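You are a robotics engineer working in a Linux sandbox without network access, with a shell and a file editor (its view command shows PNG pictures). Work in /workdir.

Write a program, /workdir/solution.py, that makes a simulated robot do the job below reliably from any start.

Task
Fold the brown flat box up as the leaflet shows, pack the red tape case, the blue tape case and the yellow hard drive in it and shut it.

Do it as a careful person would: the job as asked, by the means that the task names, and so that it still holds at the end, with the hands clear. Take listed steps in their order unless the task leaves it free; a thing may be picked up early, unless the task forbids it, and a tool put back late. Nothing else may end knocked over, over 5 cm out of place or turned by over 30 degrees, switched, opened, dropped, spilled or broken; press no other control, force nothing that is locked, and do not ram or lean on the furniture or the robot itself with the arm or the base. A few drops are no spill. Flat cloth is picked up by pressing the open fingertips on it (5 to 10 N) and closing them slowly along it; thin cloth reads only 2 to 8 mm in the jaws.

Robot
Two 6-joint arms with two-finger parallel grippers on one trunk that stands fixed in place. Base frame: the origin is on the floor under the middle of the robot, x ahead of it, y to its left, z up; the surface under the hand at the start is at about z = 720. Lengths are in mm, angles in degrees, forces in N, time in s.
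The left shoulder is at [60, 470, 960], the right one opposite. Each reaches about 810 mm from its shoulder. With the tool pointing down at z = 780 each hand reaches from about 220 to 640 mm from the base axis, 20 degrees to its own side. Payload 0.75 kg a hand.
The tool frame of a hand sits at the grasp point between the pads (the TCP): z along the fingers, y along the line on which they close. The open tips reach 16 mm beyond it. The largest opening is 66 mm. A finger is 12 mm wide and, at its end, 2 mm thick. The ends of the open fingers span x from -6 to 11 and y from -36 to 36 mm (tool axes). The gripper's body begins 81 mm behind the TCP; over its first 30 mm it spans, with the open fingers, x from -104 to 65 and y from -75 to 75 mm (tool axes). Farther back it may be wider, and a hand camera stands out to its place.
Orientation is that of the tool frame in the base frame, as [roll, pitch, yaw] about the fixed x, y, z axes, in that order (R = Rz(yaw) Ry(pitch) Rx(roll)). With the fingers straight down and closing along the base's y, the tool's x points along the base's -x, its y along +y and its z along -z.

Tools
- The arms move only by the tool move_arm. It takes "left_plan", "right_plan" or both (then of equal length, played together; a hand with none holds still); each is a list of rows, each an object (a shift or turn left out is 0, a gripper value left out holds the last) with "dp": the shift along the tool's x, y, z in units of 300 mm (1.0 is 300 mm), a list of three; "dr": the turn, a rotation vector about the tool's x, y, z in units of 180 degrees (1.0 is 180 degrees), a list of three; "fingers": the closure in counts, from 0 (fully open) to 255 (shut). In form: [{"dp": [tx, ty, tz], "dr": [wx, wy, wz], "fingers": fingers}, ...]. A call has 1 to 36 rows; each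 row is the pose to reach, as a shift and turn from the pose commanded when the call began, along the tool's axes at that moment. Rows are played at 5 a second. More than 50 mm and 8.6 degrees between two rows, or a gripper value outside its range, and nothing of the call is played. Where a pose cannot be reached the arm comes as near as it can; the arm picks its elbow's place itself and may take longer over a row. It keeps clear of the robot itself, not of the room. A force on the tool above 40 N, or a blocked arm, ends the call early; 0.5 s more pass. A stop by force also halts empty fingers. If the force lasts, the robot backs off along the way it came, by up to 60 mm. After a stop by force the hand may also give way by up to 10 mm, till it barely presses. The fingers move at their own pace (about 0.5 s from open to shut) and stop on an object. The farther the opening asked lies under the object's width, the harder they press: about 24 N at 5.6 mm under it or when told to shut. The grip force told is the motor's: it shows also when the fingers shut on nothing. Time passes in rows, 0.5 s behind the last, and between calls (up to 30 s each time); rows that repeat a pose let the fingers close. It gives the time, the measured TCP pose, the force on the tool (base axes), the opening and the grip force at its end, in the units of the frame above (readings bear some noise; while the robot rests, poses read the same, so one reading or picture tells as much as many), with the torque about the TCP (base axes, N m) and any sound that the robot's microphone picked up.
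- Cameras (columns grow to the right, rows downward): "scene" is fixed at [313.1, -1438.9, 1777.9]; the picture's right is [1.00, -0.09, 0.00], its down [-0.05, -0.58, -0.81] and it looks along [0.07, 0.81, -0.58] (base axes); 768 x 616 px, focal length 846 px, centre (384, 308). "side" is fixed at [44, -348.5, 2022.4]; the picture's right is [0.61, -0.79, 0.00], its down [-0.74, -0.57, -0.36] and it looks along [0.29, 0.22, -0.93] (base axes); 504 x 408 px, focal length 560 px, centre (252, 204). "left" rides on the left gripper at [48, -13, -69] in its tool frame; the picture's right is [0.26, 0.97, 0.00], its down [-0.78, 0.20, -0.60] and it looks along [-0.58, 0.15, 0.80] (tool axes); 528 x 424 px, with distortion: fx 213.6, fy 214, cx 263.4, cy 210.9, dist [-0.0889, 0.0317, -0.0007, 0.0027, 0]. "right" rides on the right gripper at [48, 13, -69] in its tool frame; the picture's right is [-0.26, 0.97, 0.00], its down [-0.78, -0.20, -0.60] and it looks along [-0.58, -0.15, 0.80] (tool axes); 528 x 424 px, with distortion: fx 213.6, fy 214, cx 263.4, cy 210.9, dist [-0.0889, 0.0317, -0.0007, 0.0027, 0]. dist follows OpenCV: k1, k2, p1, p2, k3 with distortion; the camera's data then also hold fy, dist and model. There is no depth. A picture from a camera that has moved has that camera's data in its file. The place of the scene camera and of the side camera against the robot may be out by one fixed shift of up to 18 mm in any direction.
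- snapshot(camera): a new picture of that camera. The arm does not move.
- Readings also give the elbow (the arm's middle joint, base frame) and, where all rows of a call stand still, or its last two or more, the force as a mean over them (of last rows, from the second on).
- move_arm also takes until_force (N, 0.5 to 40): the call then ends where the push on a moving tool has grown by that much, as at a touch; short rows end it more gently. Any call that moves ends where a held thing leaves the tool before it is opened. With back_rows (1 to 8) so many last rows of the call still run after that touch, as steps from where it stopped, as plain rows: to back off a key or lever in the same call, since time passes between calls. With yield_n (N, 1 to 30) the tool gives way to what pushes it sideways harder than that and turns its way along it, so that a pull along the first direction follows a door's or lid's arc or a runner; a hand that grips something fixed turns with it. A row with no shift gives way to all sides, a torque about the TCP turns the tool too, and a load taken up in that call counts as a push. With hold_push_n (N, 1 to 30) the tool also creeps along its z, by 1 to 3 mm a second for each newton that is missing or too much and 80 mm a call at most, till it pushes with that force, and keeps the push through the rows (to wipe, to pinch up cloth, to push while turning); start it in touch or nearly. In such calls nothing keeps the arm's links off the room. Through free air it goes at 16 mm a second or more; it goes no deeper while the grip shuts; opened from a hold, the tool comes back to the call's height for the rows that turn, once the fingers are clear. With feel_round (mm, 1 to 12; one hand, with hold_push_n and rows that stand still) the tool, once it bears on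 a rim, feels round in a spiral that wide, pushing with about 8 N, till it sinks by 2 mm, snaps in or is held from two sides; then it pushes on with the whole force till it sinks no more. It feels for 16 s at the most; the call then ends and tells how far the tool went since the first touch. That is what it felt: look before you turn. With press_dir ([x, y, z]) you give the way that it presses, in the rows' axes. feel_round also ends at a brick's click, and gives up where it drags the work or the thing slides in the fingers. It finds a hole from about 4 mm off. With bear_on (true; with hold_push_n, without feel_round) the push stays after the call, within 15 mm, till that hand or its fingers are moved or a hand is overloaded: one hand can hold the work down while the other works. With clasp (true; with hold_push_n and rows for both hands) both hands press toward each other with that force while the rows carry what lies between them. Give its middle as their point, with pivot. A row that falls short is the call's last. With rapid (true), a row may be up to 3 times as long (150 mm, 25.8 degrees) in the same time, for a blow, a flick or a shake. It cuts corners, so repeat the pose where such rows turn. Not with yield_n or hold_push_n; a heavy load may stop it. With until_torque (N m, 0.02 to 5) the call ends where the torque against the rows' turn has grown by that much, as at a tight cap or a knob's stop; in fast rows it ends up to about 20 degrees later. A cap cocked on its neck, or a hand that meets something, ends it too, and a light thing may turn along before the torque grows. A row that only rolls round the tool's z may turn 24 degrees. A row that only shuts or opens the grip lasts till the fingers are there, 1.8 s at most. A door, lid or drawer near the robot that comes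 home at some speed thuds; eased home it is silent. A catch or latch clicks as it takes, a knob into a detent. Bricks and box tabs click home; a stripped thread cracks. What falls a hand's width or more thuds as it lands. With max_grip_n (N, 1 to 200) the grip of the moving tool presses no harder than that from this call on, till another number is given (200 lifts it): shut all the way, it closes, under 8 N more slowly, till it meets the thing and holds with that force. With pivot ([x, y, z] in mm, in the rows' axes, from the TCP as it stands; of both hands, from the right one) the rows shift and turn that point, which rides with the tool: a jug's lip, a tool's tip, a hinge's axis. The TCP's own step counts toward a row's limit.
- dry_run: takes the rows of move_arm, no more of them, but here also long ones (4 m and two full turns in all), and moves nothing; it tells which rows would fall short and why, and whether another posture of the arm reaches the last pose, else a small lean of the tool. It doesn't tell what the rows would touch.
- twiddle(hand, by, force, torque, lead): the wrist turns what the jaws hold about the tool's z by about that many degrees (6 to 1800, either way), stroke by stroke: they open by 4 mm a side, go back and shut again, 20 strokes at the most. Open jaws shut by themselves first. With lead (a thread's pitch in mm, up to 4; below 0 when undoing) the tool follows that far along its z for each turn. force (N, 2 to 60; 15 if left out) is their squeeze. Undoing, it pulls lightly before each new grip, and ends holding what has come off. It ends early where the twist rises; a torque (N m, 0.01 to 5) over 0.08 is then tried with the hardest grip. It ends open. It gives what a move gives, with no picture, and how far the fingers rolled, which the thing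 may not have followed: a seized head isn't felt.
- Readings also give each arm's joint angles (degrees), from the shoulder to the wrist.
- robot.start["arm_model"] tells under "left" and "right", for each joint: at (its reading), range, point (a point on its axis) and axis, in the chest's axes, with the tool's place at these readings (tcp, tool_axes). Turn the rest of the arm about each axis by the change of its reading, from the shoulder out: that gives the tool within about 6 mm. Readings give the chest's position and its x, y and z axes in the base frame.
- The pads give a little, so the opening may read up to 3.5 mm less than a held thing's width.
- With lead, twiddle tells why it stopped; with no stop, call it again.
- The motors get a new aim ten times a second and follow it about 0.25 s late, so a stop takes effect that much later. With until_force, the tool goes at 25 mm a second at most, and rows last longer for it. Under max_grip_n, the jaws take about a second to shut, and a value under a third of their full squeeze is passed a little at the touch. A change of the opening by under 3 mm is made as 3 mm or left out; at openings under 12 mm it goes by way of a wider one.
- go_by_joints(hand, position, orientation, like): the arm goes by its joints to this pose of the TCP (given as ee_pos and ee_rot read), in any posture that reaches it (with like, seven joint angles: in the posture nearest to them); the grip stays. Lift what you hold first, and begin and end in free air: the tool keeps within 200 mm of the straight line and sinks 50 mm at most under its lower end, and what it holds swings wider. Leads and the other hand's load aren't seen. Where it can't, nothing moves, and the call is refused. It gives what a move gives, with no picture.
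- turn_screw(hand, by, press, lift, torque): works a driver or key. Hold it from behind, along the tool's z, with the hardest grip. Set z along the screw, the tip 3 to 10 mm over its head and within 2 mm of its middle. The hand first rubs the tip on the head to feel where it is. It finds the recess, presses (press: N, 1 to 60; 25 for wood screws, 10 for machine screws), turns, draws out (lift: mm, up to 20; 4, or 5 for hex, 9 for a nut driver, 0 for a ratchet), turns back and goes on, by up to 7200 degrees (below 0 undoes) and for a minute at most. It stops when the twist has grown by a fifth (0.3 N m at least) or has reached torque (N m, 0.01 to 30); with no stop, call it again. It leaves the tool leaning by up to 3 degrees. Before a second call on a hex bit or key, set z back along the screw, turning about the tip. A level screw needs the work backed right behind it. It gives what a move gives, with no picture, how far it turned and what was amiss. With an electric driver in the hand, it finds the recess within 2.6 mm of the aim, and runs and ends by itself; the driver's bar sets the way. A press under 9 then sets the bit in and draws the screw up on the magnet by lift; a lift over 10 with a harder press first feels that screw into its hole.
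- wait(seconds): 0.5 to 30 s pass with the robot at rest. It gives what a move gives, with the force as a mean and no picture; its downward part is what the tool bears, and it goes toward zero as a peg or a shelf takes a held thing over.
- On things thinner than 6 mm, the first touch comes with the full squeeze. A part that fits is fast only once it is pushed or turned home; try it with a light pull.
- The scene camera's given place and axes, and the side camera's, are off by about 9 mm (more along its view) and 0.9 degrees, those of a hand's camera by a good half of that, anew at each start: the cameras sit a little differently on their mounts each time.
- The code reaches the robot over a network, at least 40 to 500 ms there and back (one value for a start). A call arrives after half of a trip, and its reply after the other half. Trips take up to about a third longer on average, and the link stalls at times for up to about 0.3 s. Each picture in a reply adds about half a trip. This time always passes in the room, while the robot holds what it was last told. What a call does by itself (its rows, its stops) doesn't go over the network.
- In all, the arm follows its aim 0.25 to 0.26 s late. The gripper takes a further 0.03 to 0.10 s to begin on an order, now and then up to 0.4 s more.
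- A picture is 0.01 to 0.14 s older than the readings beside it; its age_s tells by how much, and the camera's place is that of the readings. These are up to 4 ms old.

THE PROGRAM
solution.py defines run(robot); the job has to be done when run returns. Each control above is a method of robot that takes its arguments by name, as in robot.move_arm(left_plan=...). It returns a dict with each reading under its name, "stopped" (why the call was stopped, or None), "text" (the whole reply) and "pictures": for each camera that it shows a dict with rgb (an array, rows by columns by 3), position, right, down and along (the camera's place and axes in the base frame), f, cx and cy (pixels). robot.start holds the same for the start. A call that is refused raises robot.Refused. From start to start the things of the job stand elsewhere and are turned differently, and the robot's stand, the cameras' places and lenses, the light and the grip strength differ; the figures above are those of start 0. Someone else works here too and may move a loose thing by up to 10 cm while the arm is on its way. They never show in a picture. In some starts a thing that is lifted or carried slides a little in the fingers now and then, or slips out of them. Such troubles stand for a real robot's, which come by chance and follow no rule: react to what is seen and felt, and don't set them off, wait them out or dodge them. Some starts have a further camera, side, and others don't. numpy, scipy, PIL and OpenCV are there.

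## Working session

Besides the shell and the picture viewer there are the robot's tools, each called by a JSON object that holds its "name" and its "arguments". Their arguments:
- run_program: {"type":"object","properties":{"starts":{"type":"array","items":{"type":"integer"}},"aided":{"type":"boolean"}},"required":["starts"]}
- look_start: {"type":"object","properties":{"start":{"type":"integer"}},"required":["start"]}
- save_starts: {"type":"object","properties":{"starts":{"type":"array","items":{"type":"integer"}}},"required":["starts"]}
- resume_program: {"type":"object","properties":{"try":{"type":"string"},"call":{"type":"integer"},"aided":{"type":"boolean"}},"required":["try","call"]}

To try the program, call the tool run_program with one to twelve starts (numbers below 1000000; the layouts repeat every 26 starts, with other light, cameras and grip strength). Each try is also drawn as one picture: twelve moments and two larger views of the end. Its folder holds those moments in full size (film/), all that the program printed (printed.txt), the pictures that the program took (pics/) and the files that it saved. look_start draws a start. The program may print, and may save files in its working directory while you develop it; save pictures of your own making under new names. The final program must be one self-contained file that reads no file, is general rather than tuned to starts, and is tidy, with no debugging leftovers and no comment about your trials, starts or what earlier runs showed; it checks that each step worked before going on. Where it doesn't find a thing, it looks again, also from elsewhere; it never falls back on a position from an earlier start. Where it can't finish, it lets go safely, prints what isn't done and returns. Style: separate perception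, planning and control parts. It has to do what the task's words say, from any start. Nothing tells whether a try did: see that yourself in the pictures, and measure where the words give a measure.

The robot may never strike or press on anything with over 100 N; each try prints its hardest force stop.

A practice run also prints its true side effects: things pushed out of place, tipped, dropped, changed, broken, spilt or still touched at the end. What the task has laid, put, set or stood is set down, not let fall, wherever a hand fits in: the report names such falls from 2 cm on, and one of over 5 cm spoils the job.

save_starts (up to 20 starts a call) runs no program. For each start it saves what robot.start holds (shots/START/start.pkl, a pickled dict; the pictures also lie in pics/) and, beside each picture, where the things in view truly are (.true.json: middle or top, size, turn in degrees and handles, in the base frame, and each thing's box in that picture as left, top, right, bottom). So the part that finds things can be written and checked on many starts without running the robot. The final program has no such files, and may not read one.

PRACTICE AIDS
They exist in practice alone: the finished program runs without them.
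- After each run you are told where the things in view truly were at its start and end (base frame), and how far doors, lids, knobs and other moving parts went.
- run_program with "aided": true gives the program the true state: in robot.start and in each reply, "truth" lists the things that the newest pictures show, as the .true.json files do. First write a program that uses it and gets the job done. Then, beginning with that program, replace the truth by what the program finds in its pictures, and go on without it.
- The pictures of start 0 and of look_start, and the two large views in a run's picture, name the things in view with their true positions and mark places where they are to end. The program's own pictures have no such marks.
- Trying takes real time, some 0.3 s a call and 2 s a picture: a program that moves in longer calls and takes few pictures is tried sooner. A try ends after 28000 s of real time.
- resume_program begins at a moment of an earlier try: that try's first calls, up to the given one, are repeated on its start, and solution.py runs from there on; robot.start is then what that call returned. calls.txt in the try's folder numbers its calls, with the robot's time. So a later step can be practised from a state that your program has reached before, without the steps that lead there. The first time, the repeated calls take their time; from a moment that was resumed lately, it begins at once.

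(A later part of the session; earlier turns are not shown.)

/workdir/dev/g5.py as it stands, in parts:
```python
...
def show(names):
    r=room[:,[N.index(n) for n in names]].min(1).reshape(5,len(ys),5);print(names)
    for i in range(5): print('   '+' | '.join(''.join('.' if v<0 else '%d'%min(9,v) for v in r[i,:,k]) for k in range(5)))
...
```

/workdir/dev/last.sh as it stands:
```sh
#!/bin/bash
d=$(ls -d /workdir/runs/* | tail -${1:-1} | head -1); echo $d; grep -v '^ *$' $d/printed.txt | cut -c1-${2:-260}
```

```bash
cd /workdir; dev/last.sh 1 200
```

```text
/workdir/runs/057_start5
survey [3, 8, 7, 3] greys {'sc': array([ 3., -3.]), 'ri': array([ 3., -3.]), 'le': array([ 5., -2.]), 'si': array([ 4., -1.])} offsets [-0.3 -0.5  0.5  0.6 -0.8 -2.5] [-0.2  0.2 -0.2  0.7 -0.7  1.2]
box err [ 3.1  0.9 -0. ] items [2.1 1.3 0.6 0.3] [ 2.5  1.8 -0.3 -0.1] [ 1.7  2.5 -0.6  1.1]
== done look round cpu 19 saved s0 at call 36 t 50.3
52 t83 look rs box [479, -233] 154.0 rs=19
65 t99 look rs box [481, -232] 154.0 rs=37
81 t126 look rs box [483, -230] 154.0 rs=93 rfe=-35 rbe=-35
100 t151 look ls box [481, -231] 154.0 ls=19
116 t168 look ls box [482, -231] 154.0 ls=55
133 t196 look ls box [482, -233] 154.0 ls=96 lfe=-45 lbe=-45
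== done fold the sides up cpu 2 saved s1 at call 133 t 195.5
149 t225 look box [418, -152] -174.0 
173 t253 look rbe box [418, -151] -174.0 rs=90 rbe=75
187 t272 look lbe box [418, -151] -174.0 ls=87 lbe=74
208 t303 look rfe box [417, -151] -174.0 rs=83 rfe=70
226 t330 look box [368, -179] -143.0 
245 t354 look lfe box [369, -179] -143.0 ls=83 lfe=69
== done turn the ears in cpu 25 saved s2 at call 246 t 357.3
TEXT 259 stopped in row 2 (right hand): the held thing left the tool; the commanded pose is now the measured one
268 t387 look to box [373, -184] -143.0 to=8
287 t414 look to box [372, -183] -143.0 to=13
301 t431 look to box [373, -184] -143.0 to=24
314 t445 look to box [373, -184] -144.0 to=35
327 t459 look to box [373, -183] -144.0 to=46
343 t485 look to box [374, -181] -144.0 to=69 in=3
359 t503 look box [326, -106] 168.0 
379 t525 look fr to box [326, -107] 168.0 fr=30 to=63 rs=78 ls=78
TEXT 387 stopped in row 21 (left hand): the held thing left the tool; the commanded pose is now the measured one
TEXT 394 heard: click, click
401 t556 look fr to in box [329, -114] 168.0 fr=89 to=80 in=99 rs=89 rfe=90 ls=89 lfe=90
== done lock the front wall cpu 6 saved s3 at call 401 t 555.5
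420 t578 look box [372, -116] -168.0 
438 t602 look rw box [370, -118] -169.0 rw=20
456 t632 look rw box [368, -117] -169.0 rw=93
472 t656 look lw box [366, -118] -169.0 lw=18
490 t686 look lw box [366, -119] -169.0 lw=98
509 t712 look tu box [367, -120] -169.0 tu=18
524 t730 look tu box [367, -121] -169.0 tu=52
== done bend the lid's flaps cpu 4 saved s4 at call 524 t 730.2
548 t754 look rbe box [366, -120] -169.0 rbe=88
572 t777 look lbe box [367, -121] -169.0 lbe=81
594 t797 look lbe box [367, -121] -169.0 lbe=87
== done square the back ears cpu 2 saved s5 at call 594 t 797.4
610 t815 look ba li box [365, -121] -170.0 ba=32 lw=90
== done raise the back wall cpu 1 saved s6 at call 611 t 817.9
617 item red [-108. -197.   12.   12.]
641 item red [48.  3.  3. 89.]
645 item blu [-105. -274.   12.   10.]
665 item blu [-47.   2.   3. -90.]
685 item red [61.  3.  3. 88.]
689 item blu [-59.   2.   3.  89.]
694 item yel [ -77. -358.   12.   11.]
pack the yellow hard drive: the yellow hard drive is not in the hand
706 t914 look box [363, -118] -169.0 
711 item yel [ -86. -331.   12.   10.]
732 item yel [  2.   2.   3. -89.]
== done pack the box cpu 3 saved s7 at call 732 t 942.1
turn 158.43885513501854
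754 t966 look li tu box [363, -119] -169.0 ba=91 li=67 lbe=90
short -6.742846666390125
772 t1019 look ba li tu box [364, -120] -169.0 to=84 ba=87 li=95 tu=82
== done shut the box cpu 1 saved s8 at call 772 t 1019.4
FINISHED box [364, -120] -169.0 
```

View /workdir/runs/057_start5/film.png

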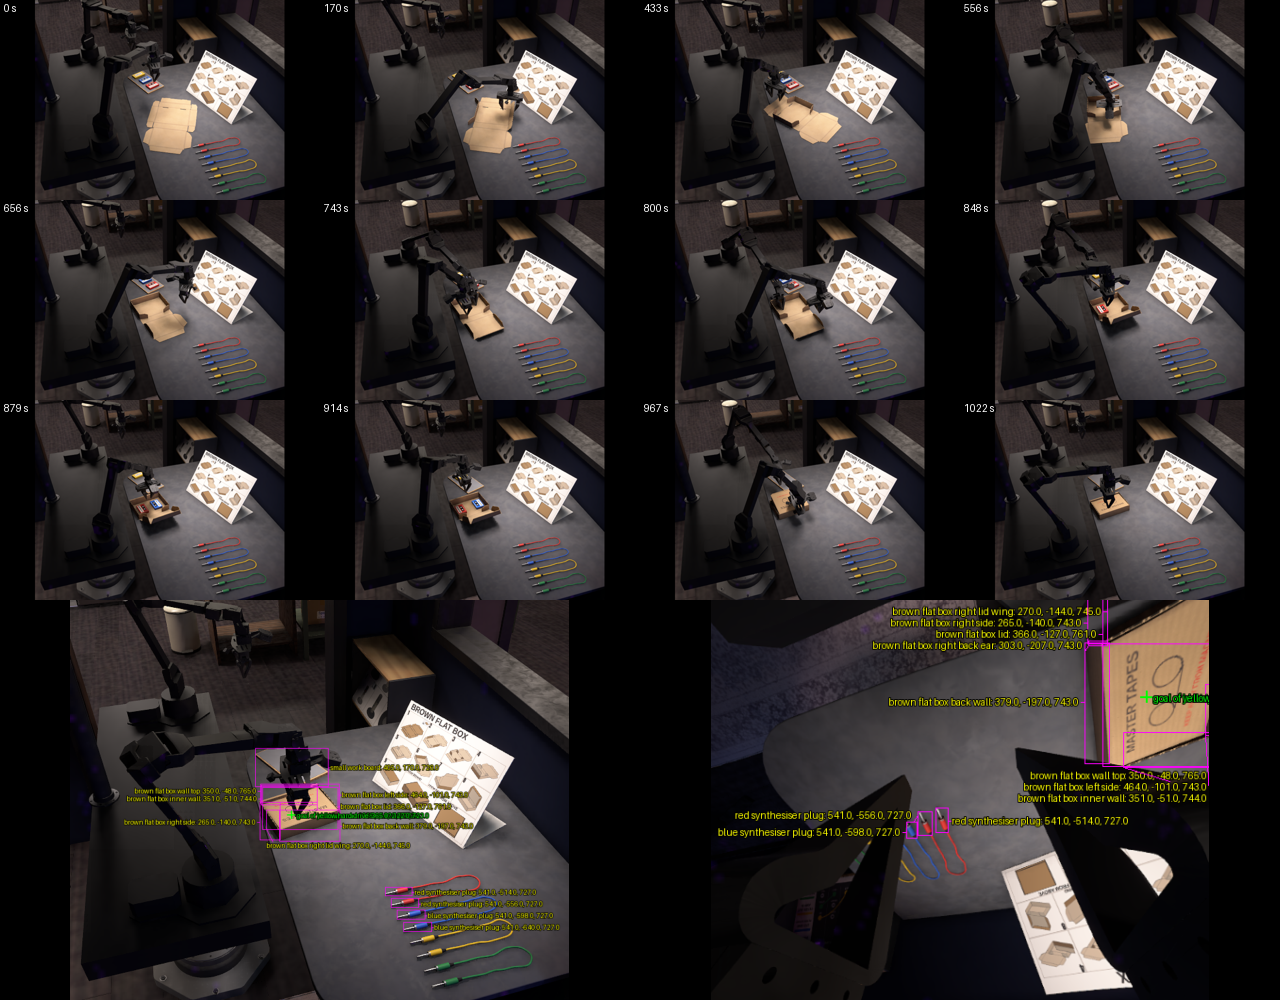

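{"name": "run_program", "arguments": {"starts": [0,1,13,9,22,14], "aided": true}}

```text
start 0: the program ran to its end; ended at 1661 s after 951 calls; force stops 2, the hardest at 45 N; side effects: none; picture: runs/058_start0/film.png
truly, at the start (base frame, mm): brown flat box middle [446.0, -185.0, 721.0], turned 179.0 degrees; red tape case middle [406.0, 112.0, 740.0], turned 160.0 degrees; brown flat box inside top [446.0, -187.0, 723.0], turned 179.0 degrees; blue tape case middle [435.0, 192.0, 740.0], turned 160.0 degrees; yellow hard drive middle [465.0, 272.0, 740.0], turned 160.0 degrees; small work board middle [435.0, 192.0, 726.0], turned 160.0 degrees; brown flat box inner wall middle [447.0, -38.0, 721.0], turned to 0.0 degrees (shut 90.0, open 0.0); brown flat box wall top middle [447.0, -62.0, 721.0], turned to -0.0 degrees (shut 90.0, open 0.0); brown flat box right side middle [322.0, -184.0, 721.0], turned to 0.0 degrees (shut 90.0, open 0.0); brown flat box front wall middle [447.0, -87.0, 721.0], turned to -0.0 degrees (shut 90.0, open 0.0); brown flat box right front ear middle [324.0, -84.0, 721.0], turned to -0.0 degrees (shut 90.0, open 0.0); brown flat box right back ear middle [322.0, -282.0, 721.0], turned to 0.0 degrees (shut 90.0, open 0.0); brown flat box back wall middle [445.0, -284.0, 721.0], turned to -0.0 degrees (shut 90.0, open 0.0); brown flat box left front ear middle [570.0, -86.0, 721.0], turned to -0.0 degrees (shut 90.0, open 0.0); brown flat box right lid wing middle [330.0, -378.0, 721.0], turned to 0.0 degrees (shut 90.0, open 0.0); brown flat box left side middle [569.0, -187.0, 721.0], turned to 0.0 degrees (shut 90.0, open 0.0)
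truly, at the end (base frame, mm): brown flat box middle [323.0, -92.0, 721.0], turned -172.0 degrees; brown flat box inside top [323.0, -93.0, 723.0], turned -172.0 degrees; brown flat box right back ear middle [256.0, -175.0, 743.0], turned to 89.4 degrees (shut 90.0, open 0.0); brown flat box back wall middle [333.0, -169.0, 743.0], turned to 87.5 degrees (shut 90.0, open 0.0); small work board middle [423.0, 220.0, 726.0], turned 151.0 degrees; red synthesiser plug middle [491.0, -514.0, 727.0], turned -90.0 degrees; red synthesiser plug middle [491.0, -556.0, 727.0], turned -90.0 degrees; brown flat box lid middle [324.0, -99.0, 761.0], turned to 95.1 degrees (shut 90.0, open 0.0); blue synthesiser plug middle [491.0, -598.0, 727.0], turned -90.0 degrees; brown flat box right lid wing middle [229.0, -109.0, 745.0], turned to 96.5 degrees (shut 90.0, open 0.0); brown flat box right side middle [222.0, -105.0, 743.0], turned to 89.6 degrees (shut 90.0, open 0.0); blue synthesiser plug middle [491.0, -640.0, 727.0], turned -90.0 degrees; brown flat box left lid wing middle [420.0, -84.0, 745.0], turned to 89.4 degrees (shut 90.0, open 0.0); brown flat box left side middle [424.0, -78.0, 743.0], turned to 89.7 degrees (shut 90.0, open 0.0); yellow synthesiser plug middle [491.0, -682.0, 727.0], turned -90.0 degrees
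truly, parts that move: brown flat box inner wall turns from 90 (shut) to 0 (open) degrees: 0 at the start, -1.3 to 108.5 on the way, 96.3 at the end; brown flat box wall top turns from 90 (shut) to 0 (open) degrees: -0 at the start, -0 to 121.4 on the way, 82.7 at the end; brown flat box right side turns from 90 (shut) to 0 (open) degrees: 0 at the start, 0 to 151.6 on the way, 89.6 at the end; brown flat box front wall turns from 90 (shut) to 0 (open) degrees: -0 at the start, -0.5 to 90.5 on the way, 89.4 at the end; brown flat box right front ear turns from 90 (shut) to 0 (open) degrees: -0 at the start, -48.5 to 127 on the way, 89.5 at the end; brown flat box right back ear turns from 90 (shut) to 0 (open) degrees: 0 at the start, -48.4 to 162.7 on the way, 89.4 at the end; brown flat box back wall turns from 90 (shut) to 0 (open) degrees: -0 at the start, -0.7 to 90.7 on the way, 87.5 at the end; brown flat box left front ear turns from 90 (shut) to 0 (open) degrees: -0 at the start, -73.2 to 128.4 on the way, 89.5 at the end

start 1: the program ran to its end; ended at 492 s after 281 calls; force stops 0; side effects: none; picture: runs/058_start1/film.png
truly, at the start (base frame, mm): brown flat box middle [421.0, -96.0, 721.0], turned 174.0 degrees; red tape case middle [363.0, 358.0, 740.0], turned 25.0 degrees; brown flat box inside top [421.0, -98.0, 723.0], turned 174.0 degrees; blue tape case middle [398.0, 281.0, 740.0], turned 25.0 degrees; yellow hard drive middle [434.0, 204.0, 740.0], turned 25.0 degrees; brown flat box right front ear middle [309.0, 16.0, 721.0], turned to -0.0 degrees (shut 90.0, open 0.0); brown flat box right side middle [298.0, -84.0, 721.0], turned to 0.0 degrees (shut 90.0, open 0.0); brown flat box front wall middle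 [431.0, 2.0, 721.0], turned to -0.0 degrees (shut 90.0, open 0.0); brown flat box wall top middle [433.0, 26.0, 721.0], turned to -0.0 degrees (shut 90.0, open 0.0); brown flat box inner wall middle [436.0, 51.0, 721.0], turned to 0.0 degrees (shut 90.0, open 0.0); small work board middle [398.0, 281.0, 726.0], turned 25.0 degrees; brown flat box right back ear middle [289.0, -181.0, 721.0], turned to 0.0 degrees (shut 90.0, open 0.0); brown flat box back wall middle [411.0, -194.0, 721.0], turned to -0.0 degrees (shut 90.0, open 0.0); brown flat box left front ear middle [553.0, -9.0, 721.0], turned to -0.0 degrees (shut 90.0, open 0.0); brown flat box left side middle [543.0, -109.0, 721.0], turned to 0.0 degrees (shut 90.0, open 0.0); brown flat box left back ear middle [533.0, -206.0, 721.0], turned to 0.0 degrees (shut 90.0, open 0.0)
truly, at the end (base frame, mm): brown flat box middle [412.0, -113.0, 721.0], turned 178.0 degrees; red tape case middle [363.0, 358.0, 740.0], turned 25.0 degrees; brown flat box inside top [412.0, -115.0, 723.0], turned 178.0 degrees; blue tape case middle [398.0, 281.0, 740.0], turned 25.0 degrees; yellow hard drive middle [434.0, 204.0, 740.0], turned 25.0 degrees; brown flat box right lid wing middle [291.0, -302.0, 722.0], turned to 0.1 degrees (shut 90.0, open 0.0); brown flat box lid flap middle [400.0, -393.0, 722.0], turned to 0.0 degrees (shut 90.0, open 0.0); red synthesiser plug middle [440.0, -419.0, 727.0], turned -89.0 degrees; brown flat box lid middle [404.0, -304.0, 722.0], turned to -0.0 degrees (shut 90.0, open 0.0); small work board middle [398.0, 281.0, 726.0], turned 25.0 degrees; red synthesiser plug middle [441.0, -456.0, 727.0], turned -90.0 degrees; blue synthesiser plug middle [441.0, -498.0, 727.0], turned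 -90.0 degrees; brown flat box right back ear middle [327.0, -187.0, 747.0], turned to 78.6 degrees (shut 90.0, open 0.0); blue synthesiser plug middle [441.0, -540.0, 727.0], turned -90.0 degrees; brown flat box back wall middle [408.0, -211.0, 722.0], turned to 0.0 degrees (shut 90.0, open 0.0); yellow synthesiser plug middle [441.0, -582.0, 727.0], turned -90.0 degrees
truly, parts that move: brown flat box right front ear turns from 90 (shut) to 0 (open) degrees: -0 at the start, -66.3 to 119.5 on the way, 66.5 at the end; brown flat box right side turns from 90 (shut) to 0 (open) degrees: 0 at the start, 0 to 156.8 on the way, 78.8 at the end; brown flat box front wall turns from 90 (shut) to 0 (open) degrees: -0 at the start, -0 to 0.4 on the way, 0.2 at the end; brown flat box wall top turns from 90 (shut) to 0 (open) degrees: -0 at the start, -0 to 0.1 on the way, 0.1 at the end; brown flat box inner wall turns from 90 (shut) to 0 (open) degrees: 0 at the start, 0 to 1 on the way, 1 at the end; brown flat box right back ear turns from 90 (shut) to 0 (open) degrees: 0 at the start, -66.3 to 139.4 on the way, 78.6 at the end; brown flat box back wall turns from 90 (shut) to 0 (open) degrees: -0 at the start, -0.5 to 0.9 on the way, 0 at the end; brown flat box left front ear turns from 90 (shut) to 0 (open) degrees: -0 at the start, -31.6 to -0 on the way, -14.3 at the end

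start 13: the program ran to its end; ended at 331 s after 225 calls; force stops 0; side effects: none; picture: runs/058_start13/film.png
truly, at the start (base frame, mm): brown flat box middle [444.0, -167.0, 721.0], turned -172.0 degrees; red tape case middle [473.0, 172.0, 740.0], turned 100.0 degrees; brown flat box inside top [445.0, -169.0, 723.0], turned -172.0 degrees; blue tape case middle [557.0, 186.0, 740.0], turned 100.0 degrees; yellow hard drive middle [640.0, 201.0, 740.0], turned 100.0 degrees; brown flat box right front ear middle [308.0, -86.0, 721.0], turned to -0.0 degrees (shut 90.0, open 0.0); brown flat box right side middle [322.0, -185.0, 721.0], turned to 0.0 degrees (shut 90.0, open 0.0); brown flat box front wall middle [430.0, -70.0, 721.0], turned to -0.0 degrees (shut 90.0, open 0.0); brown flat box wall top middle [427.0, -45.0, 721.0], turned to -0.0 degrees (shut 90.0, open 0.0); brown flat box inner wall middle [423.0, -21.0, 721.0], turned to 0.0 degrees (shut 90.0, open 0.0); small work board middle [557.0, 186.0, 726.0], turned 100.0 degrees; brown flat box right back ear middle [337.0, -282.0, 721.0], turned to 0.0 degrees (shut 90.0, open 0.0); brown flat box back wall middle [458.0, -264.0, 721.0], turned to -0.0 degrees (shut 90.0, open 0.0); brown flat box left front ear middle [552.0, -50.0, 721.0], turned to -0.0 degrees (shut 90.0, open 0.0); brown flat box left side middle [566.0, -150.0, 721.0], turned to 0.0 degrees (shut 90.0, open 0.0); brown flat box right lid wing middle [360.0, -376.0, 721.0], turned to 0.0 degrees (shut 90.0, open 0.0)
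truly, at the end (base frame, mm): brown flat box middle [386.0, -98.0, 721.0], turned -173.0 degrees; red tape case middle [473.0, 172.0, 740.0], turned 100.0 degrees; brown flat box inside top [387.0, -100.0, 723.0], turned -173.0 degrees; blue tape case middle [557.0, 186.0, 740.0], turned 100.0 degrees; yellow hard drive middle [640.0, 201.0, 740.0], turned 100.0 degrees; brown flat box right lid wing middle [297.0, -304.0, 722.0], turned to 0.2 degrees (shut 90.0, open 0.0); brown flat box lid flap middle [420.0, -376.0, 722.0], turned to 0.0 degrees (shut 90.0, open 0.0); brown flat box lid middle [409.0, -288.0, 722.0], turned to -0.0 degrees (shut 90.0, open 0.0); brown flat box right back ear middle [319.0, -189.0, 742.0], turned to 68.6 degrees (shut 90.0, open 0.0); red synthesiser plug middle [491.0, -514.0, 727.0], turned -90.0 degrees; brown flat box back wall middle [398.0, -196.0, 722.0], turned to 0.0 degrees (shut 90.0, open 0.0); red synthesiser plug middle [491.0, -556.0, 727.0], turned -90.0 degrees; brown flat box left lid wing middle [522.0, -277.0, 722.0], turned to 0.6 degrees (shut 90.0, open 0.0); blue synthesiser plug middle [491.0, -598.0, 727.0], turned -90.0 degrees; brown flat box right side middle [286.0, -110.0, 743.0], turned to 91.9 degrees (shut 90.0, open 0.0); brown flat box left back ear middle [510.0, -181.0, 740.0], turned to -9.6 degrees (shut 90.0, open 0.0)
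truly, parts that move: brown flat box right front ear turns from 90 (shut) to 0 (open) degrees: -0 at the start, -77.7 to -0 on the way, -43.4 at the end; brown flat box right side turns from 90 (shut) to 0 (open) degrees: 0 at the start, 0 to 160.4 on the way, 91.9 at the end; brown flat box front wall turns from 90 (shut) to 0 (open) degrees: -0 at the start, -0 to 0.7 on the way, 0.3 at the end; brown flat box wall top turns from 90 (shut) to 0 (open) degrees: -0 at the start, -0.1 to -0 on the way, -0.1 at the end; brown flat box inner wall turns from 90 (shut) to 0 (open) degrees: 0 at the start, 0 to 0 on the way, -0 at the end; brown flat box right back ear turns from 90 (shut) to 0 (open) degrees: 0 at the start, -77.7 to 131.2 on the way, 68.6 at the end; brown flat box back wall turns from 90 (shut) to 0 (open) degrees: -0 at the start, -0 to 0.2 on the way, 0 at the end; brown flat box left front ear turns from 90 (shut) to 0 (open) degrees: -0 at the start, -23.5 to 0.3 on the way, -6.8 at the end

start 9: the program ran to its end; ended at 1282 s after 860 calls; force stops 0; side effects: patch red a was pushed out of place; picture: runs/058_start9/film.png
truly, at the start (base frame, mm): brown flat box middle [410.0, -17.0, 721.0], turned -171.0 degrees; red tape case middle [304.0, 240.0, 740.0], turned 142.0 degrees; brown flat box inside top [411.0, -19.0, 723.0], turned -171.0 degrees; blue tape case middle [356.0, 306.0, 740.0], turned 142.0 degrees; yellow hard drive middle [409.0, 373.0, 740.0], turned 142.0 degrees; brown flat box right side middle [289.0, -36.0, 721.0], turned to 0.0 degrees (shut 90.0, open 0.0); brown flat box right front ear middle [274.0, 64.0, 721.0], turned to -0.0 degrees (shut 90.0, open 0.0); brown flat box right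 back ear middle [303.0, -132.0, 721.0], turned to 0.0 degrees (shut 90.0, open 0.0); brown flat box front wall middle [396.0, 80.0, 721.0], turned to -0.0 degrees (shut 90.0, open 0.0); brown flat box back wall middle [425.0, -114.0, 721.0], turned to -0.0 degrees (shut 90.0, open 0.0); brown flat box wall top middle [392.0, 105.0, 721.0], turned to -0.0 degrees (shut 90.0, open 0.0); brown flat box inner wall middle [388.0, 129.0, 721.0], turned to 0.0 degrees (shut 90.0, open 0.0); brown flat box right lid wing middle [327.0, -226.0, 721.0], turned to 0.0 degrees (shut 90.0, open 0.0); brown flat box lid middle [439.0, -206.0, 721.0], turned to 0.0 degrees (shut 90.0, open 0.0); small work board middle [356.0, 306.0, 726.0], turned 142.0 degrees; brown flat box left side middle [532.0, 1.0, 721.0], turned to 0.0 degrees (shut 90.0, open 0.0)
truly, at the end (base frame, mm): brown flat box middle [419.0, -73.0, 721.0], turned -162.0 degrees; brown flat box inside top [419.0, -75.0, 723.0], turned -162.0 degrees; small work board middle [356.0, 306.0, 726.0], turned 142.0 degrees; red synthesiser plug middle [436.0, -426.0, 727.0], turned -74.0 degrees; red synthesiser plug middle [444.0, -439.0, 727.0], turned -80.0 degrees; blue synthesiser plug middle [441.0, -454.0, 727.0], turned -86.0 degrees; blue synthesiser plug middle [441.0, -490.0, 727.0], turned -90.0 degrees; yellow synthesiser plug middle [441.0, -532.0, 727.0], turned -90.0 degrees; yellow synthesiser plug middle [441.0, -574.0, 727.0], turned -90.0 degrees; brown flat box right back ear middle [369.0, -167.0, 743.0], turned to 89.3 degrees (shut 90.0, open 0.0); green synthesiser plug middle [441.0, -616.0, 727.0], turned -90.0 degrees; brown flat box right lid wing middle [328.0, -107.0, 763.0], turned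 to 90.8 degrees (shut 90.0, open 0.0); red synthesiser lead middle [575.0, -401.0, 723.0]; brown flat box back wall middle [443.0, -148.0, 743.0], turned to 85.9 degrees (shut 90.0, open 0.0); brown flat box right side middle [323.0, -105.0, 743.0], turned to 90.5 degrees (shut 90.0, open 0.0); blue synthesiser lead middle [580.0, -469.0, 723.0]
truly, parts that move: brown flat box right side turns from 90 (shut) to 0 (open) degrees: 0 at the start, 0 to 161.2 on the way, 90.5 at the end; brown flat box right front ear turns from 90 (shut) to 0 (open) degrees: -0 at the start, -78.9 to 125.2 on the way, 89.6 at the end; brown flat box right back ear turns from 90 (shut) to 0 (open) degrees: 0 at the start, -78.9 to 155.9 on the way, 89.3 at the end; brown flat box front wall turns from 90 (shut) to 0 (open) degrees: -0 at the start, -0.2 to 90.6 on the way, 89.3 at the end; brown flat box back wall turns from 90 (shut) to 0 (open) degrees: -0 at the start, -1.3 to 90.6 on the way, 85.9 at the end; brown flat box wall top turns from 90 (shut) to 0 (open) degrees: -0 at the start, -0 to 122.6 on the way, 89 at the end; brown flat box inner wall turns from 90 (shut) to 0 (open) degrees: 0 at the start, -1.4 to 110.5 on the way, 90 at the end; brown flat box right lid wing turns from 90 (shut) to 0 (open) degrees: 0 at the start, -0.1 to 164.5 on the way, 90.8 at the end

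start 22: the program ran to its end; ended at 1159 s after 818 calls; force stops 0; side effects: none; picture: runs/058_start22/film.png
truly, at the start (base frame, mm): brown flat box middle [468.0, -128.0, 721.0], turned -173.0 degrees; red tape case middle [394.0, 308.0, 740.0], turned 24.0 degrees; brown flat box inside top [468.0, -130.0, 723.0], turned -173.0 degrees; blue tape case middle [428.0, 230.0, 740.0], turned 24.0 degrees; yellow hard drive middle [462.0, 152.0, 740.0], turned 24.0 degrees; brown flat box right side middle [345.0, -144.0, 721.0], turned to 0.0 degrees (shut 90.0, open 0.0); brown flat box right front ear middle [333.0, -44.0, 721.0], turned to -0.0 degrees (shut 90.0, open 0.0); small work board middle [428.0, 230.0, 726.0], turned 24.0 degrees; brown flat box right back ear middle [358.0, -240.0, 721.0], turned to 0.0 degrees (shut 90.0, open 0.0); brown flat box front wall middle [455.0, -31.0, 721.0], turned to -0.0 degrees (shut 90.0, open 0.0); brown flat box wall top middle [452.0, -6.0, 721.0], turned to -0.0 degrees (shut 90.0, open 0.0); brown flat box inner wall middle [449.0, 18.0, 721.0], turned to 0.0 degrees (shut 90.0, open 0.0); brown flat box back wall middle [480.0, -226.0, 721.0], turned to -0.0 degrees (shut 90.0, open 0.0); brown flat box right lid wing middle [380.0, -335.0, 721.0], turned to 0.0 degrees (shut 90.0, open 0.0); brown flat box lid middle [492.0, -318.0, 721.0], turned to 0.0 degrees (shut 90.0, open 0.0); brown flat box left side middle [590.0, -113.0, 721.0], turned to 0.0 degrees (shut 90.0, open 0.0)
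truly, at the end (base frame, mm): brown flat box middle [411.0, -99.0, 721.0], turned -168.0 degrees; brown flat box inside top [412.0, -101.0, 723.0], turned -168.0 degrees; brown flat box right back ear middle [351.0, -187.0, 743.0], turned to 89.3 degrees (shut 90.0, open 0.0); red synthesiser plug middle [491.0, -465.0, 727.0], turned -89.0 degrees; small work board middle [428.0, 230.0, 726.0], turned 24.0 degrees; red synthesiser plug middle [491.0, -506.0, 727.0], turned -90.0 degrees; brown flat box back wall middle [427.0, -176.0, 743.0], turned to 85.9 degrees (shut 90.0, open 0.0); brown flat box right lid wing middle [317.0, -122.0, 763.0], turned to 90.8 degrees (shut 90.0, open 0.0); blue synthesiser plug middle [491.0, -548.0, 727.0], turned -90.0 degrees; brown flat box right side middle [312.0, -120.0, 743.0], turned to 90.0 degrees (shut 90.0, open 0.0); brown flat box lid middle [413.0, -109.0, 778.0], turned to 82.9 degrees (shut 90.0, open 0.0); blue synthesiser plug middle [491.0, -590.0, 727.0], turned -90.0 degrees; yellow synthesiser plug middle [491.0, -632.0, 727.0], turned -90.0 degrees; yellow synthesiser plug middle [491.0, -674.0, 727.0], turned -90.0 degrees; red synthesiser lead middle [630.0, -485.0, 723.0]; brown flat box lid flap middle [398.0, -37.0, 775.0], turned to 90.3 degrees (shut 90.0, open 0.0)
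truly, parts that move: brown flat box right side turns from 90 (shut) to 0 (open) degrees: 0 at the start, 0 to 161.3 on the way, 90 at the end; brown flat box right front ear turns from 90 (shut) to 0 (open) degrees: -0 at the start, -78.9 to 126.3 on the way, 89.5 at the end; brown flat box right back ear turns from 90 (shut) to 0 (open) degrees: 0 at the start, -78.9 to 163.4 on the way, 89.3 at the end; brown flat box front wall turns from 90 (shut) to 0 (open) degrees: -0 at the start, -0.2 to 90.6 on the way, 89.3 at the end; brown flat box wall top turns from 90 (shut) to 0 (open) degrees: -0 at the start, -0 to 121.4 on the way, 93.9 at the end; brown flat box inner wall turns from 90 (shut) to 0 (open) degrees: 0 at the start, -1.3 to 98.4 on the way, 85.2 at the end; brown flat box back wall turns from 90 (shut) to 0 (open) degrees: -0 at the start, -0.4 to 90.6 on the way, 85.9 at the end; brown flat box right lid wing turns from 90 (shut) to 0 (open) degrees: 0 at the start, -0.2 to 164.3 on the way, 90.8 at the end

start 14: the program ran to its end; ended at 270 s after 167 calls; force stops 0; side effects: none; picture: runs/058_start14/film.png
truly, at the start (base frame, mm): brown flat box middle [405.0, -250.0, 721.0], turned 150.0 degrees; red tape case middle [459.0, 49.0, 740.0], turned -118.0 degrees; brown flat box inside top [404.0, -252.0, 723.0], turned 150.0 degrees; blue tape case middle [384.0, 89.0, 740.0], turned -118.0 degrees; yellow hard drive middle [309.0, 128.0, 740.0], turned -118.0 degrees; brown flat box back wall middle [355.0, -335.0, 721.0], turned to -0.0 degrees (shut 90.0, open 0.0); brown flat box left side middle [511.0, -312.0, 721.0], turned to 0.0 degrees (shut 90.0, open 0.0); brown flat box left back ear middle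 [462.0, -396.0, 721.0], turned to 0.0 degrees (shut 90.0, open 0.0); brown flat box front wall middle [454.0, -165.0, 721.0], turned to -0.0 degrees (shut 90.0, open 0.0); brown flat box right side middle [298.0, -188.0, 721.0], turned to 0.0 degrees (shut 90.0, open 0.0); brown flat box wall top middle [467.0, -144.0, 721.0], turned to -0.0 degrees (shut 90.0, open 0.0); brown flat box right back ear middle [250.0, -273.0, 721.0], turned to 0.0 degrees (shut 90.0, open 0.0); brown flat box left front ear middle [562.0, -225.0, 721.0], turned to -0.0 degrees (shut 90.0, open 0.0); brown flat box lid middle [308.0, -415.0, 721.0], turned to 0.0 degrees (shut 90.0, open 0.0); brown flat box inner wall middle [479.0, -123.0, 721.0], turned to 0.0 degrees (shut 90.0, open 0.0); small work board middle [384.0, 89.0, 726.0], turned -118.0 degrees
truly, at the end (base frame, mm): brown flat box middle [406.0, -247.0, 721.0], turned 149.0 degrees; red tape case middle [459.0, 49.0, 740.0], turned -118.0 degrees; brown flat box inside top [405.0, -248.0, 723.0], turned 149.0 degrees; blue tape case middle [384.0, 89.0, 740.0], turned -118.0 degrees; yellow hard drive middle [309.0, 128.0, 740.0], turned -118.0 degrees; brown flat box lid middle [308.0, -411.0, 722.0], turned to -0.0 degrees (shut 90.0, open 0.0); brown flat box right back ear middle [259.0, -265.0, 744.0], turned to -42.4 degrees (shut 90.0, open 0.0); brown flat box back wall middle [355.0, -331.0, 722.0], turned to 0.0 degrees (shut 90.0, open 0.0); brown flat box lid flap middle [262.0, -487.0, 721.0], turned to -0.0 degrees (shut 90.0, open 0.0); brown flat box right lid wing middle [209.0, -355.0, 722.0], turned to 0.0 degrees (shut 90.0, open 0.0); brown flat box left back ear middle [451.0, -386.0, 743.0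], turned to -21.4 degrees (shut 90.0, open 0.0); brown flat box left lid wing middle [403.0, -471.0, 722.0], turned to 0.0 degrees (shut 90.0, open 0.0); brown flat box right side middle [320.0, -195.0, 743.0], turned to 94.5 degrees (shut 90.0, open 0.0); brown flat box left side middle [493.0, -299.0, 743.0], turned to 89.6 degrees (shut 90.0, open 0.0); red synthesiser plug middle [441.0, -564.0, 727.0], turned -90.0 degrees; red synthesiser plug middle [441.0, -606.0, 727.0], turned -90.0 degrees
truly, parts that move: brown flat box back wall turns from 90 (shut) to 0 (open) degrees: -0 at the start, -0 to 0.1 on the way, 0 at the end; brown flat box left side turns from 90 (shut) to 0 (open) degrees: 0 at the start, 0 to 152.4 on the way, 89.6 at the end; brown flat box left back ear turns from 90 (shut) to 0 (open) degrees: 0 at the start, -49.7 to 0.1 on the way, -21.4 at the end; brown flat box front wall turns from 90 (shut) to 0 (open) degrees: -0 at the start, -0 to 0.1 on the way, 0.1 at the end; brown flat box right side turns from 90 (shut) to 0 (open) degrees: 0 at the start, 0 to 159.8 on the way, 94.5 at the end; brown flat box wall top turns from 90 (shut) to 0 (open) degrees: -0 at the start, -0 to -0 on the way, -0 at the end; brown flat box right back ear turns from 90 (shut) to 0 (open) degrees: 0 at the start, -75.8 to 0.1 on the way, -42.4 at the end; brown flat box left front ear turns from 90 (shut) to 0 (open) degrees: -0 at the start, -49.8 to -0 on the way, -21.3 at the end
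```

```bash
cd /workdir; for n in 0 1 13 14; do echo "#### $n"; grep -v '^ *$' runs/058_start$n/printed.txt | grep -v '^survey' | sed 's/; the commanded pose is now the measured one//; s/ look / /; s/box //' | cut -c1-150 | uniq; done
```

```text
#### 0
err [-1.   0.3  0. ] items [-1.8 -0.3  2.  -0.4] [-1.2 -0.6  1.6 -0.6] [-1.5  0.2  1.2 -0.2]
== done round cpu 21 saved s0 at call 36 t 68.2
55 t112 rs [444, -185] 179.0 rs=19
71 t136 rs [446, -185] 179.0 rs=44
TEXT 81 stopped in row 10 (right hand): the force on the tool passed its limit at 43 N (the readings are from after the stop)
the right side: a move ended early: stopped in row 10 (right hand): the force on the tool passed its limit at 43 N (the readings are from after the st
87 t161 rs [446, -186] 180.0 rs=76 rfe=-5 rbe=-5
TEXT 97 stopped in row 7 (right hand): the held thing left the tool
105 t195 rs [463, -188] 178.0 rs=90 rfe=-22 rbe=-22
121 t217 [452, -201] 170.0 
140 t248 ls [452, -201] 170.0 ls=20
156 t272 ls [453, -201] 170.0 ls=42
174 t308 ls [451, -202] 171.0 ls=94 lfe=-41 lbe=-41
== done fold the sides up cpu 4 saved s1 at call 174 t 307.6
190 t362 [376, -112] -174.0 
211 t397 rbe [376, -111] -175.0 rs=87 rbe=74
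223 t421 lbe [376, -111] -175.0 ls=90 lbe=74
244 t459 rfe [376, -111] -175.0 rfe=72
256 t481 lfe [376, -110] -174.0 ls=82 lfe=72
== done turn the ears in cpu 38 saved s2 at call 257 t 485.5
274 t509 [365, -111] -168.0 
294 t542 to [364, -113] -168.0 to=11
315 t579 to [364, -116] -168.0 to=17
329 t602 to [363, -117] -168.0 to=30
342 t621 to [363, -117] -168.0 to=41
360 t656 to [363, -118] -168.0 to=71
376 t682 [335, -101] 168.0 
396 t712 fr to [334, -102] 168.0 fr=28 to=64 rs=79 ls=79
TEXT 404 stopped in row 21 (left hand): the held thing left the tool
419 t752 fr to in [337, -105] 168.0 fr=49 to=72 in=37 rs=89 rfe=86 ls=90 lfe=87
436 t781 fr to in [335, -176] 172.0 fr=34 rs=86 rfe=80 lfe=84
454 t814 [352, -130] 156.0 
TEXT 471 heard: click, click
479 t852 fr to in [351, -129] 156.0 fr=89 to=80 in=98 rs=90 rfe=90 lfe=90
== done lock the front wall cpu 13 saved s3 at call 479 t 851.8
497 t881 [382, -129] -172.0 
TEXT 506 stopped in row 4 (right hand): the force on the tool passed its limit at 45 N (the readings are from after the stop)
the right wing: a move ended early: stopped in row 4 (right hand): the force on the tool passed its limit at 45 N (the readings are from after the sto
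512 t906 rw [383, -128] -171.0 
531 t938 rw [382, -129] -171.0 rw=18
549 t976 rw [380, -129] -171.0 rw=97
567 t1007 lw [376, -129] -172.0 lw=19
582 t1041 lw [376, -130] -172.0 lw=96
601 t1074 tu [377, -133] -172.0 
618 t1106 tu [378, -137] -172.0 
636 t1139 tu [379, -141] -173.0 tu=6
653 t1171 tu [380, -143] -173.0 tu=22
668 t1194 tu [380, -143] -173.0 tu=56
== done bend the lid's flaps cpu 5 saved s4 at call 668 t 1194.4
684 t1226 [319, -114] -165.0 
707 t1259 rbe [319, -114] -165.0 rbe=88
732 t1294 lbe [319, -114] -165.0 lbe=84
750 t1328 [351, -115] 179.0 
774 t1360 lbe [352, -114] 179.0 lbe=95
== done square the back ears cpu 16 saved s5 at call 774 t 1359.6
789 t1384 ba li [351, -114] 179.0 ba=27 lw=89
== done raise the back wall cpu 1 saved s6 at call 790 t 1389.1
795 item red [ -26. -259.   12.  -28.]
819 item red [ 48.   5.   3. -90.]
835 t1454 [318, -98] -173.0 
840 item blu [-145. -301.   12.  -36.]
861 item blu [-49.   3.   3. -90.]
878 item red [ 62.   5.   3. -90.]
882 item blu [-61.   3.   3.  89.]
887 item yel [-186. -371.   12.  -36.]
910 item yel [ -1.   0.   3. -90.]
== done pack the cpu 3 saved s7 at call 910 t 1562.5
turn 155.67353189728738
931 t1595 li tu [323, -96] -173.0 ba=91 li=66 rbe=93
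short -8.427887328858871
TEXT 936 stopped in row 3 (left hand): the held thing left the tool
950 t1656 ba li tu [323, -92] -172.0 ba=88 li=95 tu=84 rbe=89
== done shut the cpu 1 saved s8 at call 950 t 1656.5
FINISHED [323, -92] -172.0 
#### 1
err [-0.1 -2.7 -0.2] items [ 1.9 -3.9  3.2 -0.7] [ 2.4 -2.9  0.8 -0.5] [ 2.3 -3.  -0.4 -0.2]
== done round cpu 21 saved s0 at call 36 t 61.4
54 t101 rs [418, -95] 174.0 rs=18
68 t122 rs [418, -95] 175.0 rs=37
84 t154 rs [417, -96] 175.0 rs=93 rfe=-36 rbe=-36
102 t184 ls [416, -97] 174.0 ls=18
117 t204 ls [414, -98] 174.0 ls=44
133 t236 ls [412, -99] 174.0 ls=88 lfe=-14 lbe=-14
== done fold the sides up cpu 2 saved s1 at call 133 t 235.8
155 t267 rbe [412, -100] 174.0 rs=85 rbe=79
167 t288 lbe [412, -100] 174.0 ls=81 lbe=76
188 t324 rfe [412, -101] 174.0 rs=79 rfe=67
208 t356 lfe [412, -102] 174.0 ls=72
220 t377 lfe [412, -103] 174.0 lfe=-10
240 t409 lfe [413, -107] 172.0 lfe=-14
258 t452 [413, -106] -180.0 
277 t481 lfe [416, -111] 177.0 
STOPPED in turn the ears in : could not turn the left front ear in
saved stop at call 277 t 481.4
#### 13
err [-2.2  3.5  0.5] items [-4.8  2.6  0.9  0.5] [-5.4  4.1  1.   0.8] [-6.3  4.5  2.6  0.2]
== done round cpu 21 saved s0 at call 36 t 58.3
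54 t94 rs [443, -167] -172.0 rs=18
67 t108 rs [445, -166] -172.0 rs=43
82 t136 rs [445, -165] -172.0 rs=95 rfe=-44 rbe=-44
98 t151 [418, -163] -180.0 
117 t178 ls [415, -162] 179.0 ls=16
133 t196 ls [414, -162] 179.0 ls=36
151 t225 ls [415, -162] 179.0 ls=86 lfe=-9 lbe=-9
== done fold the sides up cpu 3 saved s1 at call 151 t 225.1
TEXT 168 stopped in row 31 (right hand): the held thing left the tool
174 t253 rbe [415, -144] 179.0 rs=92 rbe=69
186 t272 lbe [380, -99] -175.0 ls=69
198 t289 lbe [384, -97] -174.0 
209 t305 lbe [387, -97] -174.0 
221 t323 lbe [386, -98] -173.0 
STOPPED in turn the ears in : could not turn the left back ear in
saved stop at call 221 t 322.7
#### 14
err [-3.6 -1.  -0.2] items [-4.3 -1.   0.9 -0.3] [-3.6 -1.4  0.9 -0.2] [-5.1  0.2  0.6 -0.2]
== done round cpu 21 saved s0 at call 36 t 58.5
52 t94 rs [404, -248] 150.0 rs=18
67 t114 rs [404, -249] 150.0 rs=48
85 t145 rs [405, -248] 150.0 rs=95 rfe=-42 rbe=-42
104 t173 ls [406, -247] 149.0 ls=19
119 t192 ls [406, -247] 149.0 ls=38
135 t221 ls [407, -247] 149.0 ls=85 lfe=-4 lbe=-4
153 t251 ls [406, -247] 149.0 ls=90 lfe=-21 lbe=-21
== done fold the sides up cpu 3 saved s1 at call 153 t 250.6
turn the right back ear in: no hand can get at the work
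157 t256 [406, -247] 149.0 
turn the right back ear in: no hand can get at the work
160 t256 [406, -247] 149.0 
turn the right back ear in: no hand can get at the work
163 t256 [406, -247] 149.0 
turn the right back ear in: no hand can get at the work
166 t256 [406, -247] 149.0 
STOPPED in turn the ears in : could not turn the right back ear in
saved stop at call 166 t 255.9
```

```bash
cd /workdir; cat > dev/show.sh <<'E'
#!/bin/bash
# show.sh run n [from-pattern] [width]
echo "#### $1 $2"; grep -v '^ *$' /workdir/runs/$1_start$2/printed.txt | grep -v '^survey' | sed 's/; the commanded pose is now the measured one//; s/ look / /; s/ box \[/ [/; s/(the readings are from after the stop)//; s/a move ended early: //; s/the force on the tool passed its limit at/FORCE/' | sed -n "/${3:-.}/,\$p" | cut -c1-${4:-150} | uniq
E
chmod +x dev/show.sh; dev/show.sh 058 9; dev/show.sh 058 22 "done turn"
```

```text
#### 058 9
box err [-5.5  1.3 -0. ] items [-4.8  2.3 -0.3 -0.4] [-6.2  1.6 -0.6 -0.2] [-6.3  2.  -0.4 -0.6]
== done round cpu 20 saved s0 at call 40 t 65.7
59 t95 rs [410, -17] -171.0 rs=19
75 t113 [395, -58] -169.0 
90 t132 rs [397, -58] -169.0 rs=50
107 t150 [383, -125] -167.0 
123 t178 rs [383, -127] -166.0 rs=96 rfe=-45 rbe=-45
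141 t206 ls [384, -127] -167.0 ls=19
156 t223 ls [384, -126] -167.0 ls=34
174 t254 ls [383, -126] -167.0 ls=86 lfe=-12 lbe=-12
== done fold the sides up cpu 3 saved s1 at call 174 t 253.7
197 t282 rbe [382, -125] -167.0 rs=91 rbe=71
212 t301 lbe [382, -125] -167.0 ls=80 lbe=74
229 t347 [401, -107] -175.0 
248 t375 rfe [404, -115] -173.0 rfe=53
259 t389 rfe [404, -115] -173.0 rs=88 rfe=69
279 t417 lfe [403, -114] -173.0 lfe=73
== done turn the ears in cpu 32 saved s2 at call 280 t 420.3
300 t450 to [403, -115] -173.0 to=11
321 t481 to [403, -122] -172.0 to=18
338 t501 to [404, -121] -172.0 to=33
352 t516 to [404, -121] -173.0 to=47
370 t544 to [403, -121] -173.0 to=72
386 t569 [366, -89] 172.0 
406 t592 fr to [365, -93] 172.0 fr=28 to=64 rs=78 ls=77
TEXT 414 stopped in row 21 (left hand): the held thing left the tool
TEXT 423 heard: click, click
429 t626 fr to in [373, -99] 172.0 fr=89 to=81 in=98 rs=90 rfe=90 ls=90 lfe=90 lbe=71
== done lock the front wall cpu 11 saved s3 at call 429 t 626.5
447 t648 [393, -101] -172.0 
465 t673 rw [394, -100] -171.0 rw=18
480 t702 rw [394, -99] -171.0 rw=98
496 t726 lw [395, -101] -171.0 lw=19
513 t758 lw [396, -103] -171.0 lw=89
529 t774 [402, -102] -179.0 
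545 t799 tu [401, -105] -179.0 tu=21
558 t816 tu [402, -105] -178.0 tu=52
== done bend the lid's flaps cpu 4 saved s4 at call 558 t 815.5
574 t842 [377, -74] -162.0 
597 t867 rbe [376, -73] -162.0 rbe=86
615 t894 [396, -72] -163.0 
639 t919 lbe [395, -70] -163.0 lbe=92
== done square the back ears cpu 17 saved s5 at call 639 t 918.6
661 t950 ba li [395, -68] -161.0 ba=32 rw=91
== done raise the back wall cpu 1 saved s6 at call 662 t 953.1
667 item red [ -12. -321.   12.  -57.]
688 item red [ 43.  16.   3. -90.]
692 item blu [ -82. -367.   12.  -57.]
711 item blu [-51.  14.   3. -89.]
731 item blu [-68.  14.   3.  88.]
735 item red [ 55.  17.   3. -89.]
740 item yel [-131. -417.   12.  -55.]
761 item yel [-12.  12.   3.  90.]
== done pack the box cpu 2 saved s7 at call 761 t 1068.8
turn 159.04842867246902
782 t1094 li tu [406, -62] -164.0 to=89 in=90 ba=91 li=68 rbe=91
short -5.545417737902962
800 t1148 ba li tu [408, -62] -163.0 ba=86 li=83 tu=90 lbe=89
814 t1180 ba li tu [411, -64] -163.0 
829 t1213 ba li tu [414, -69] -163.0 
844 t1246 ba li tu [417, -71] -162.0 
859 t1279 ba li tu [419, -73] -162.0 
STOPPED in shut the box : could not shut the lid
saved stop at call 859 t 1278.8
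#### 058 22
== done turn the ears in cpu 32 saved s2 at call 258 t 385.2
280 t416 to [398, -130] -176.0 to=11
299 t435 [388, -146] -176.0 
316 t460 to [387, -146] -176.0 to=20
333 t478 to [387, -146] -176.0 to=34
349 t495 to [385, -147] -177.0 to=45
367 t523 to [383, -147] -177.0 to=70 ls=88
383 t544 [343, -85] 175.0 
404 t568 fr to [343, -86] 175.0 fr=28 to=61 rs=79 ls=81
TEXT 412 stopped in row 21 (left hand): the held thing left the tool
TEXT 418 heard: click, click
427 t598 fr to in [351, -91] 176.0 fr=89 to=84 in=95 rs=90 rfe=90 ls=90 lfe=90
== done lock the front wall cpu 11 saved s3 at call 427 t 598.5
445 t620 [386, -92] -168.0 
462 t643 rw [387, -91] -168.0 rw=19
478 t672 rw [385, -91] -167.0 rw=97
494 t695 lw [384, -92] -167.0 lw=18
510 t724 lw [381, -93] -167.0 lw=90
526 t748 tu [382, -94] -167.0 tu=20
539 t764 tu [384, -94] -167.0 tu=52
== done bend the lid's flaps cpu 3 saved s4 at call 539 t 764.5
562 t787 rbe [383, -93] -167.0 rbe=83
573 t797 rbe [383, -93] -167.0 rbe=88
593 t819 lbe [383, -92] -167.0 lbe=87
== done square the back ears cpu 2 saved s5 at call 593 t 818.8
616 t848 ba li [383, -90] -167.0 ba=33 rw=91
== done raise the back wall cpu 1 saved s6 at call 617 t 850.6
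623 item red [-102. -386.   12.   11.]
644 item red [45. 10.  3. 90.]
648 item blu [-117. -302.   12.   11.]
667 item blu [-50.  11.   3. -89.]
685 item red [ 51.  10.   3. -89.]
689 item blu [-69.  13.   3.  88.]
694 item yel [-114. -220.   12.   13.]
712 item yel [-13.  10.   3.  90.]
== done pack the box cpu 2 saved s7 at call 712 t 949.6
turn 156.16569143441257
735 t974 li tu [395, -82] -170.0 to=94 in=85 ba=91 li=64 lbe=90
short -6.190469271156838
753 t1027 ba li tu [397, -82] -169.0 ba=86 li=83 tu=90 lw=87
769 t1060 ba li tu [401, -87] -169.0 
785 t1092 ba li tu [404, -91] -169.0 
801 t1124 ba li tu [408, -95] -168.0 
817 t1156 ba li tu [411, -99] -168.0 
STOPPED in shut the box : could not shut the lid
saved stop at call 817 t 1156.1
```

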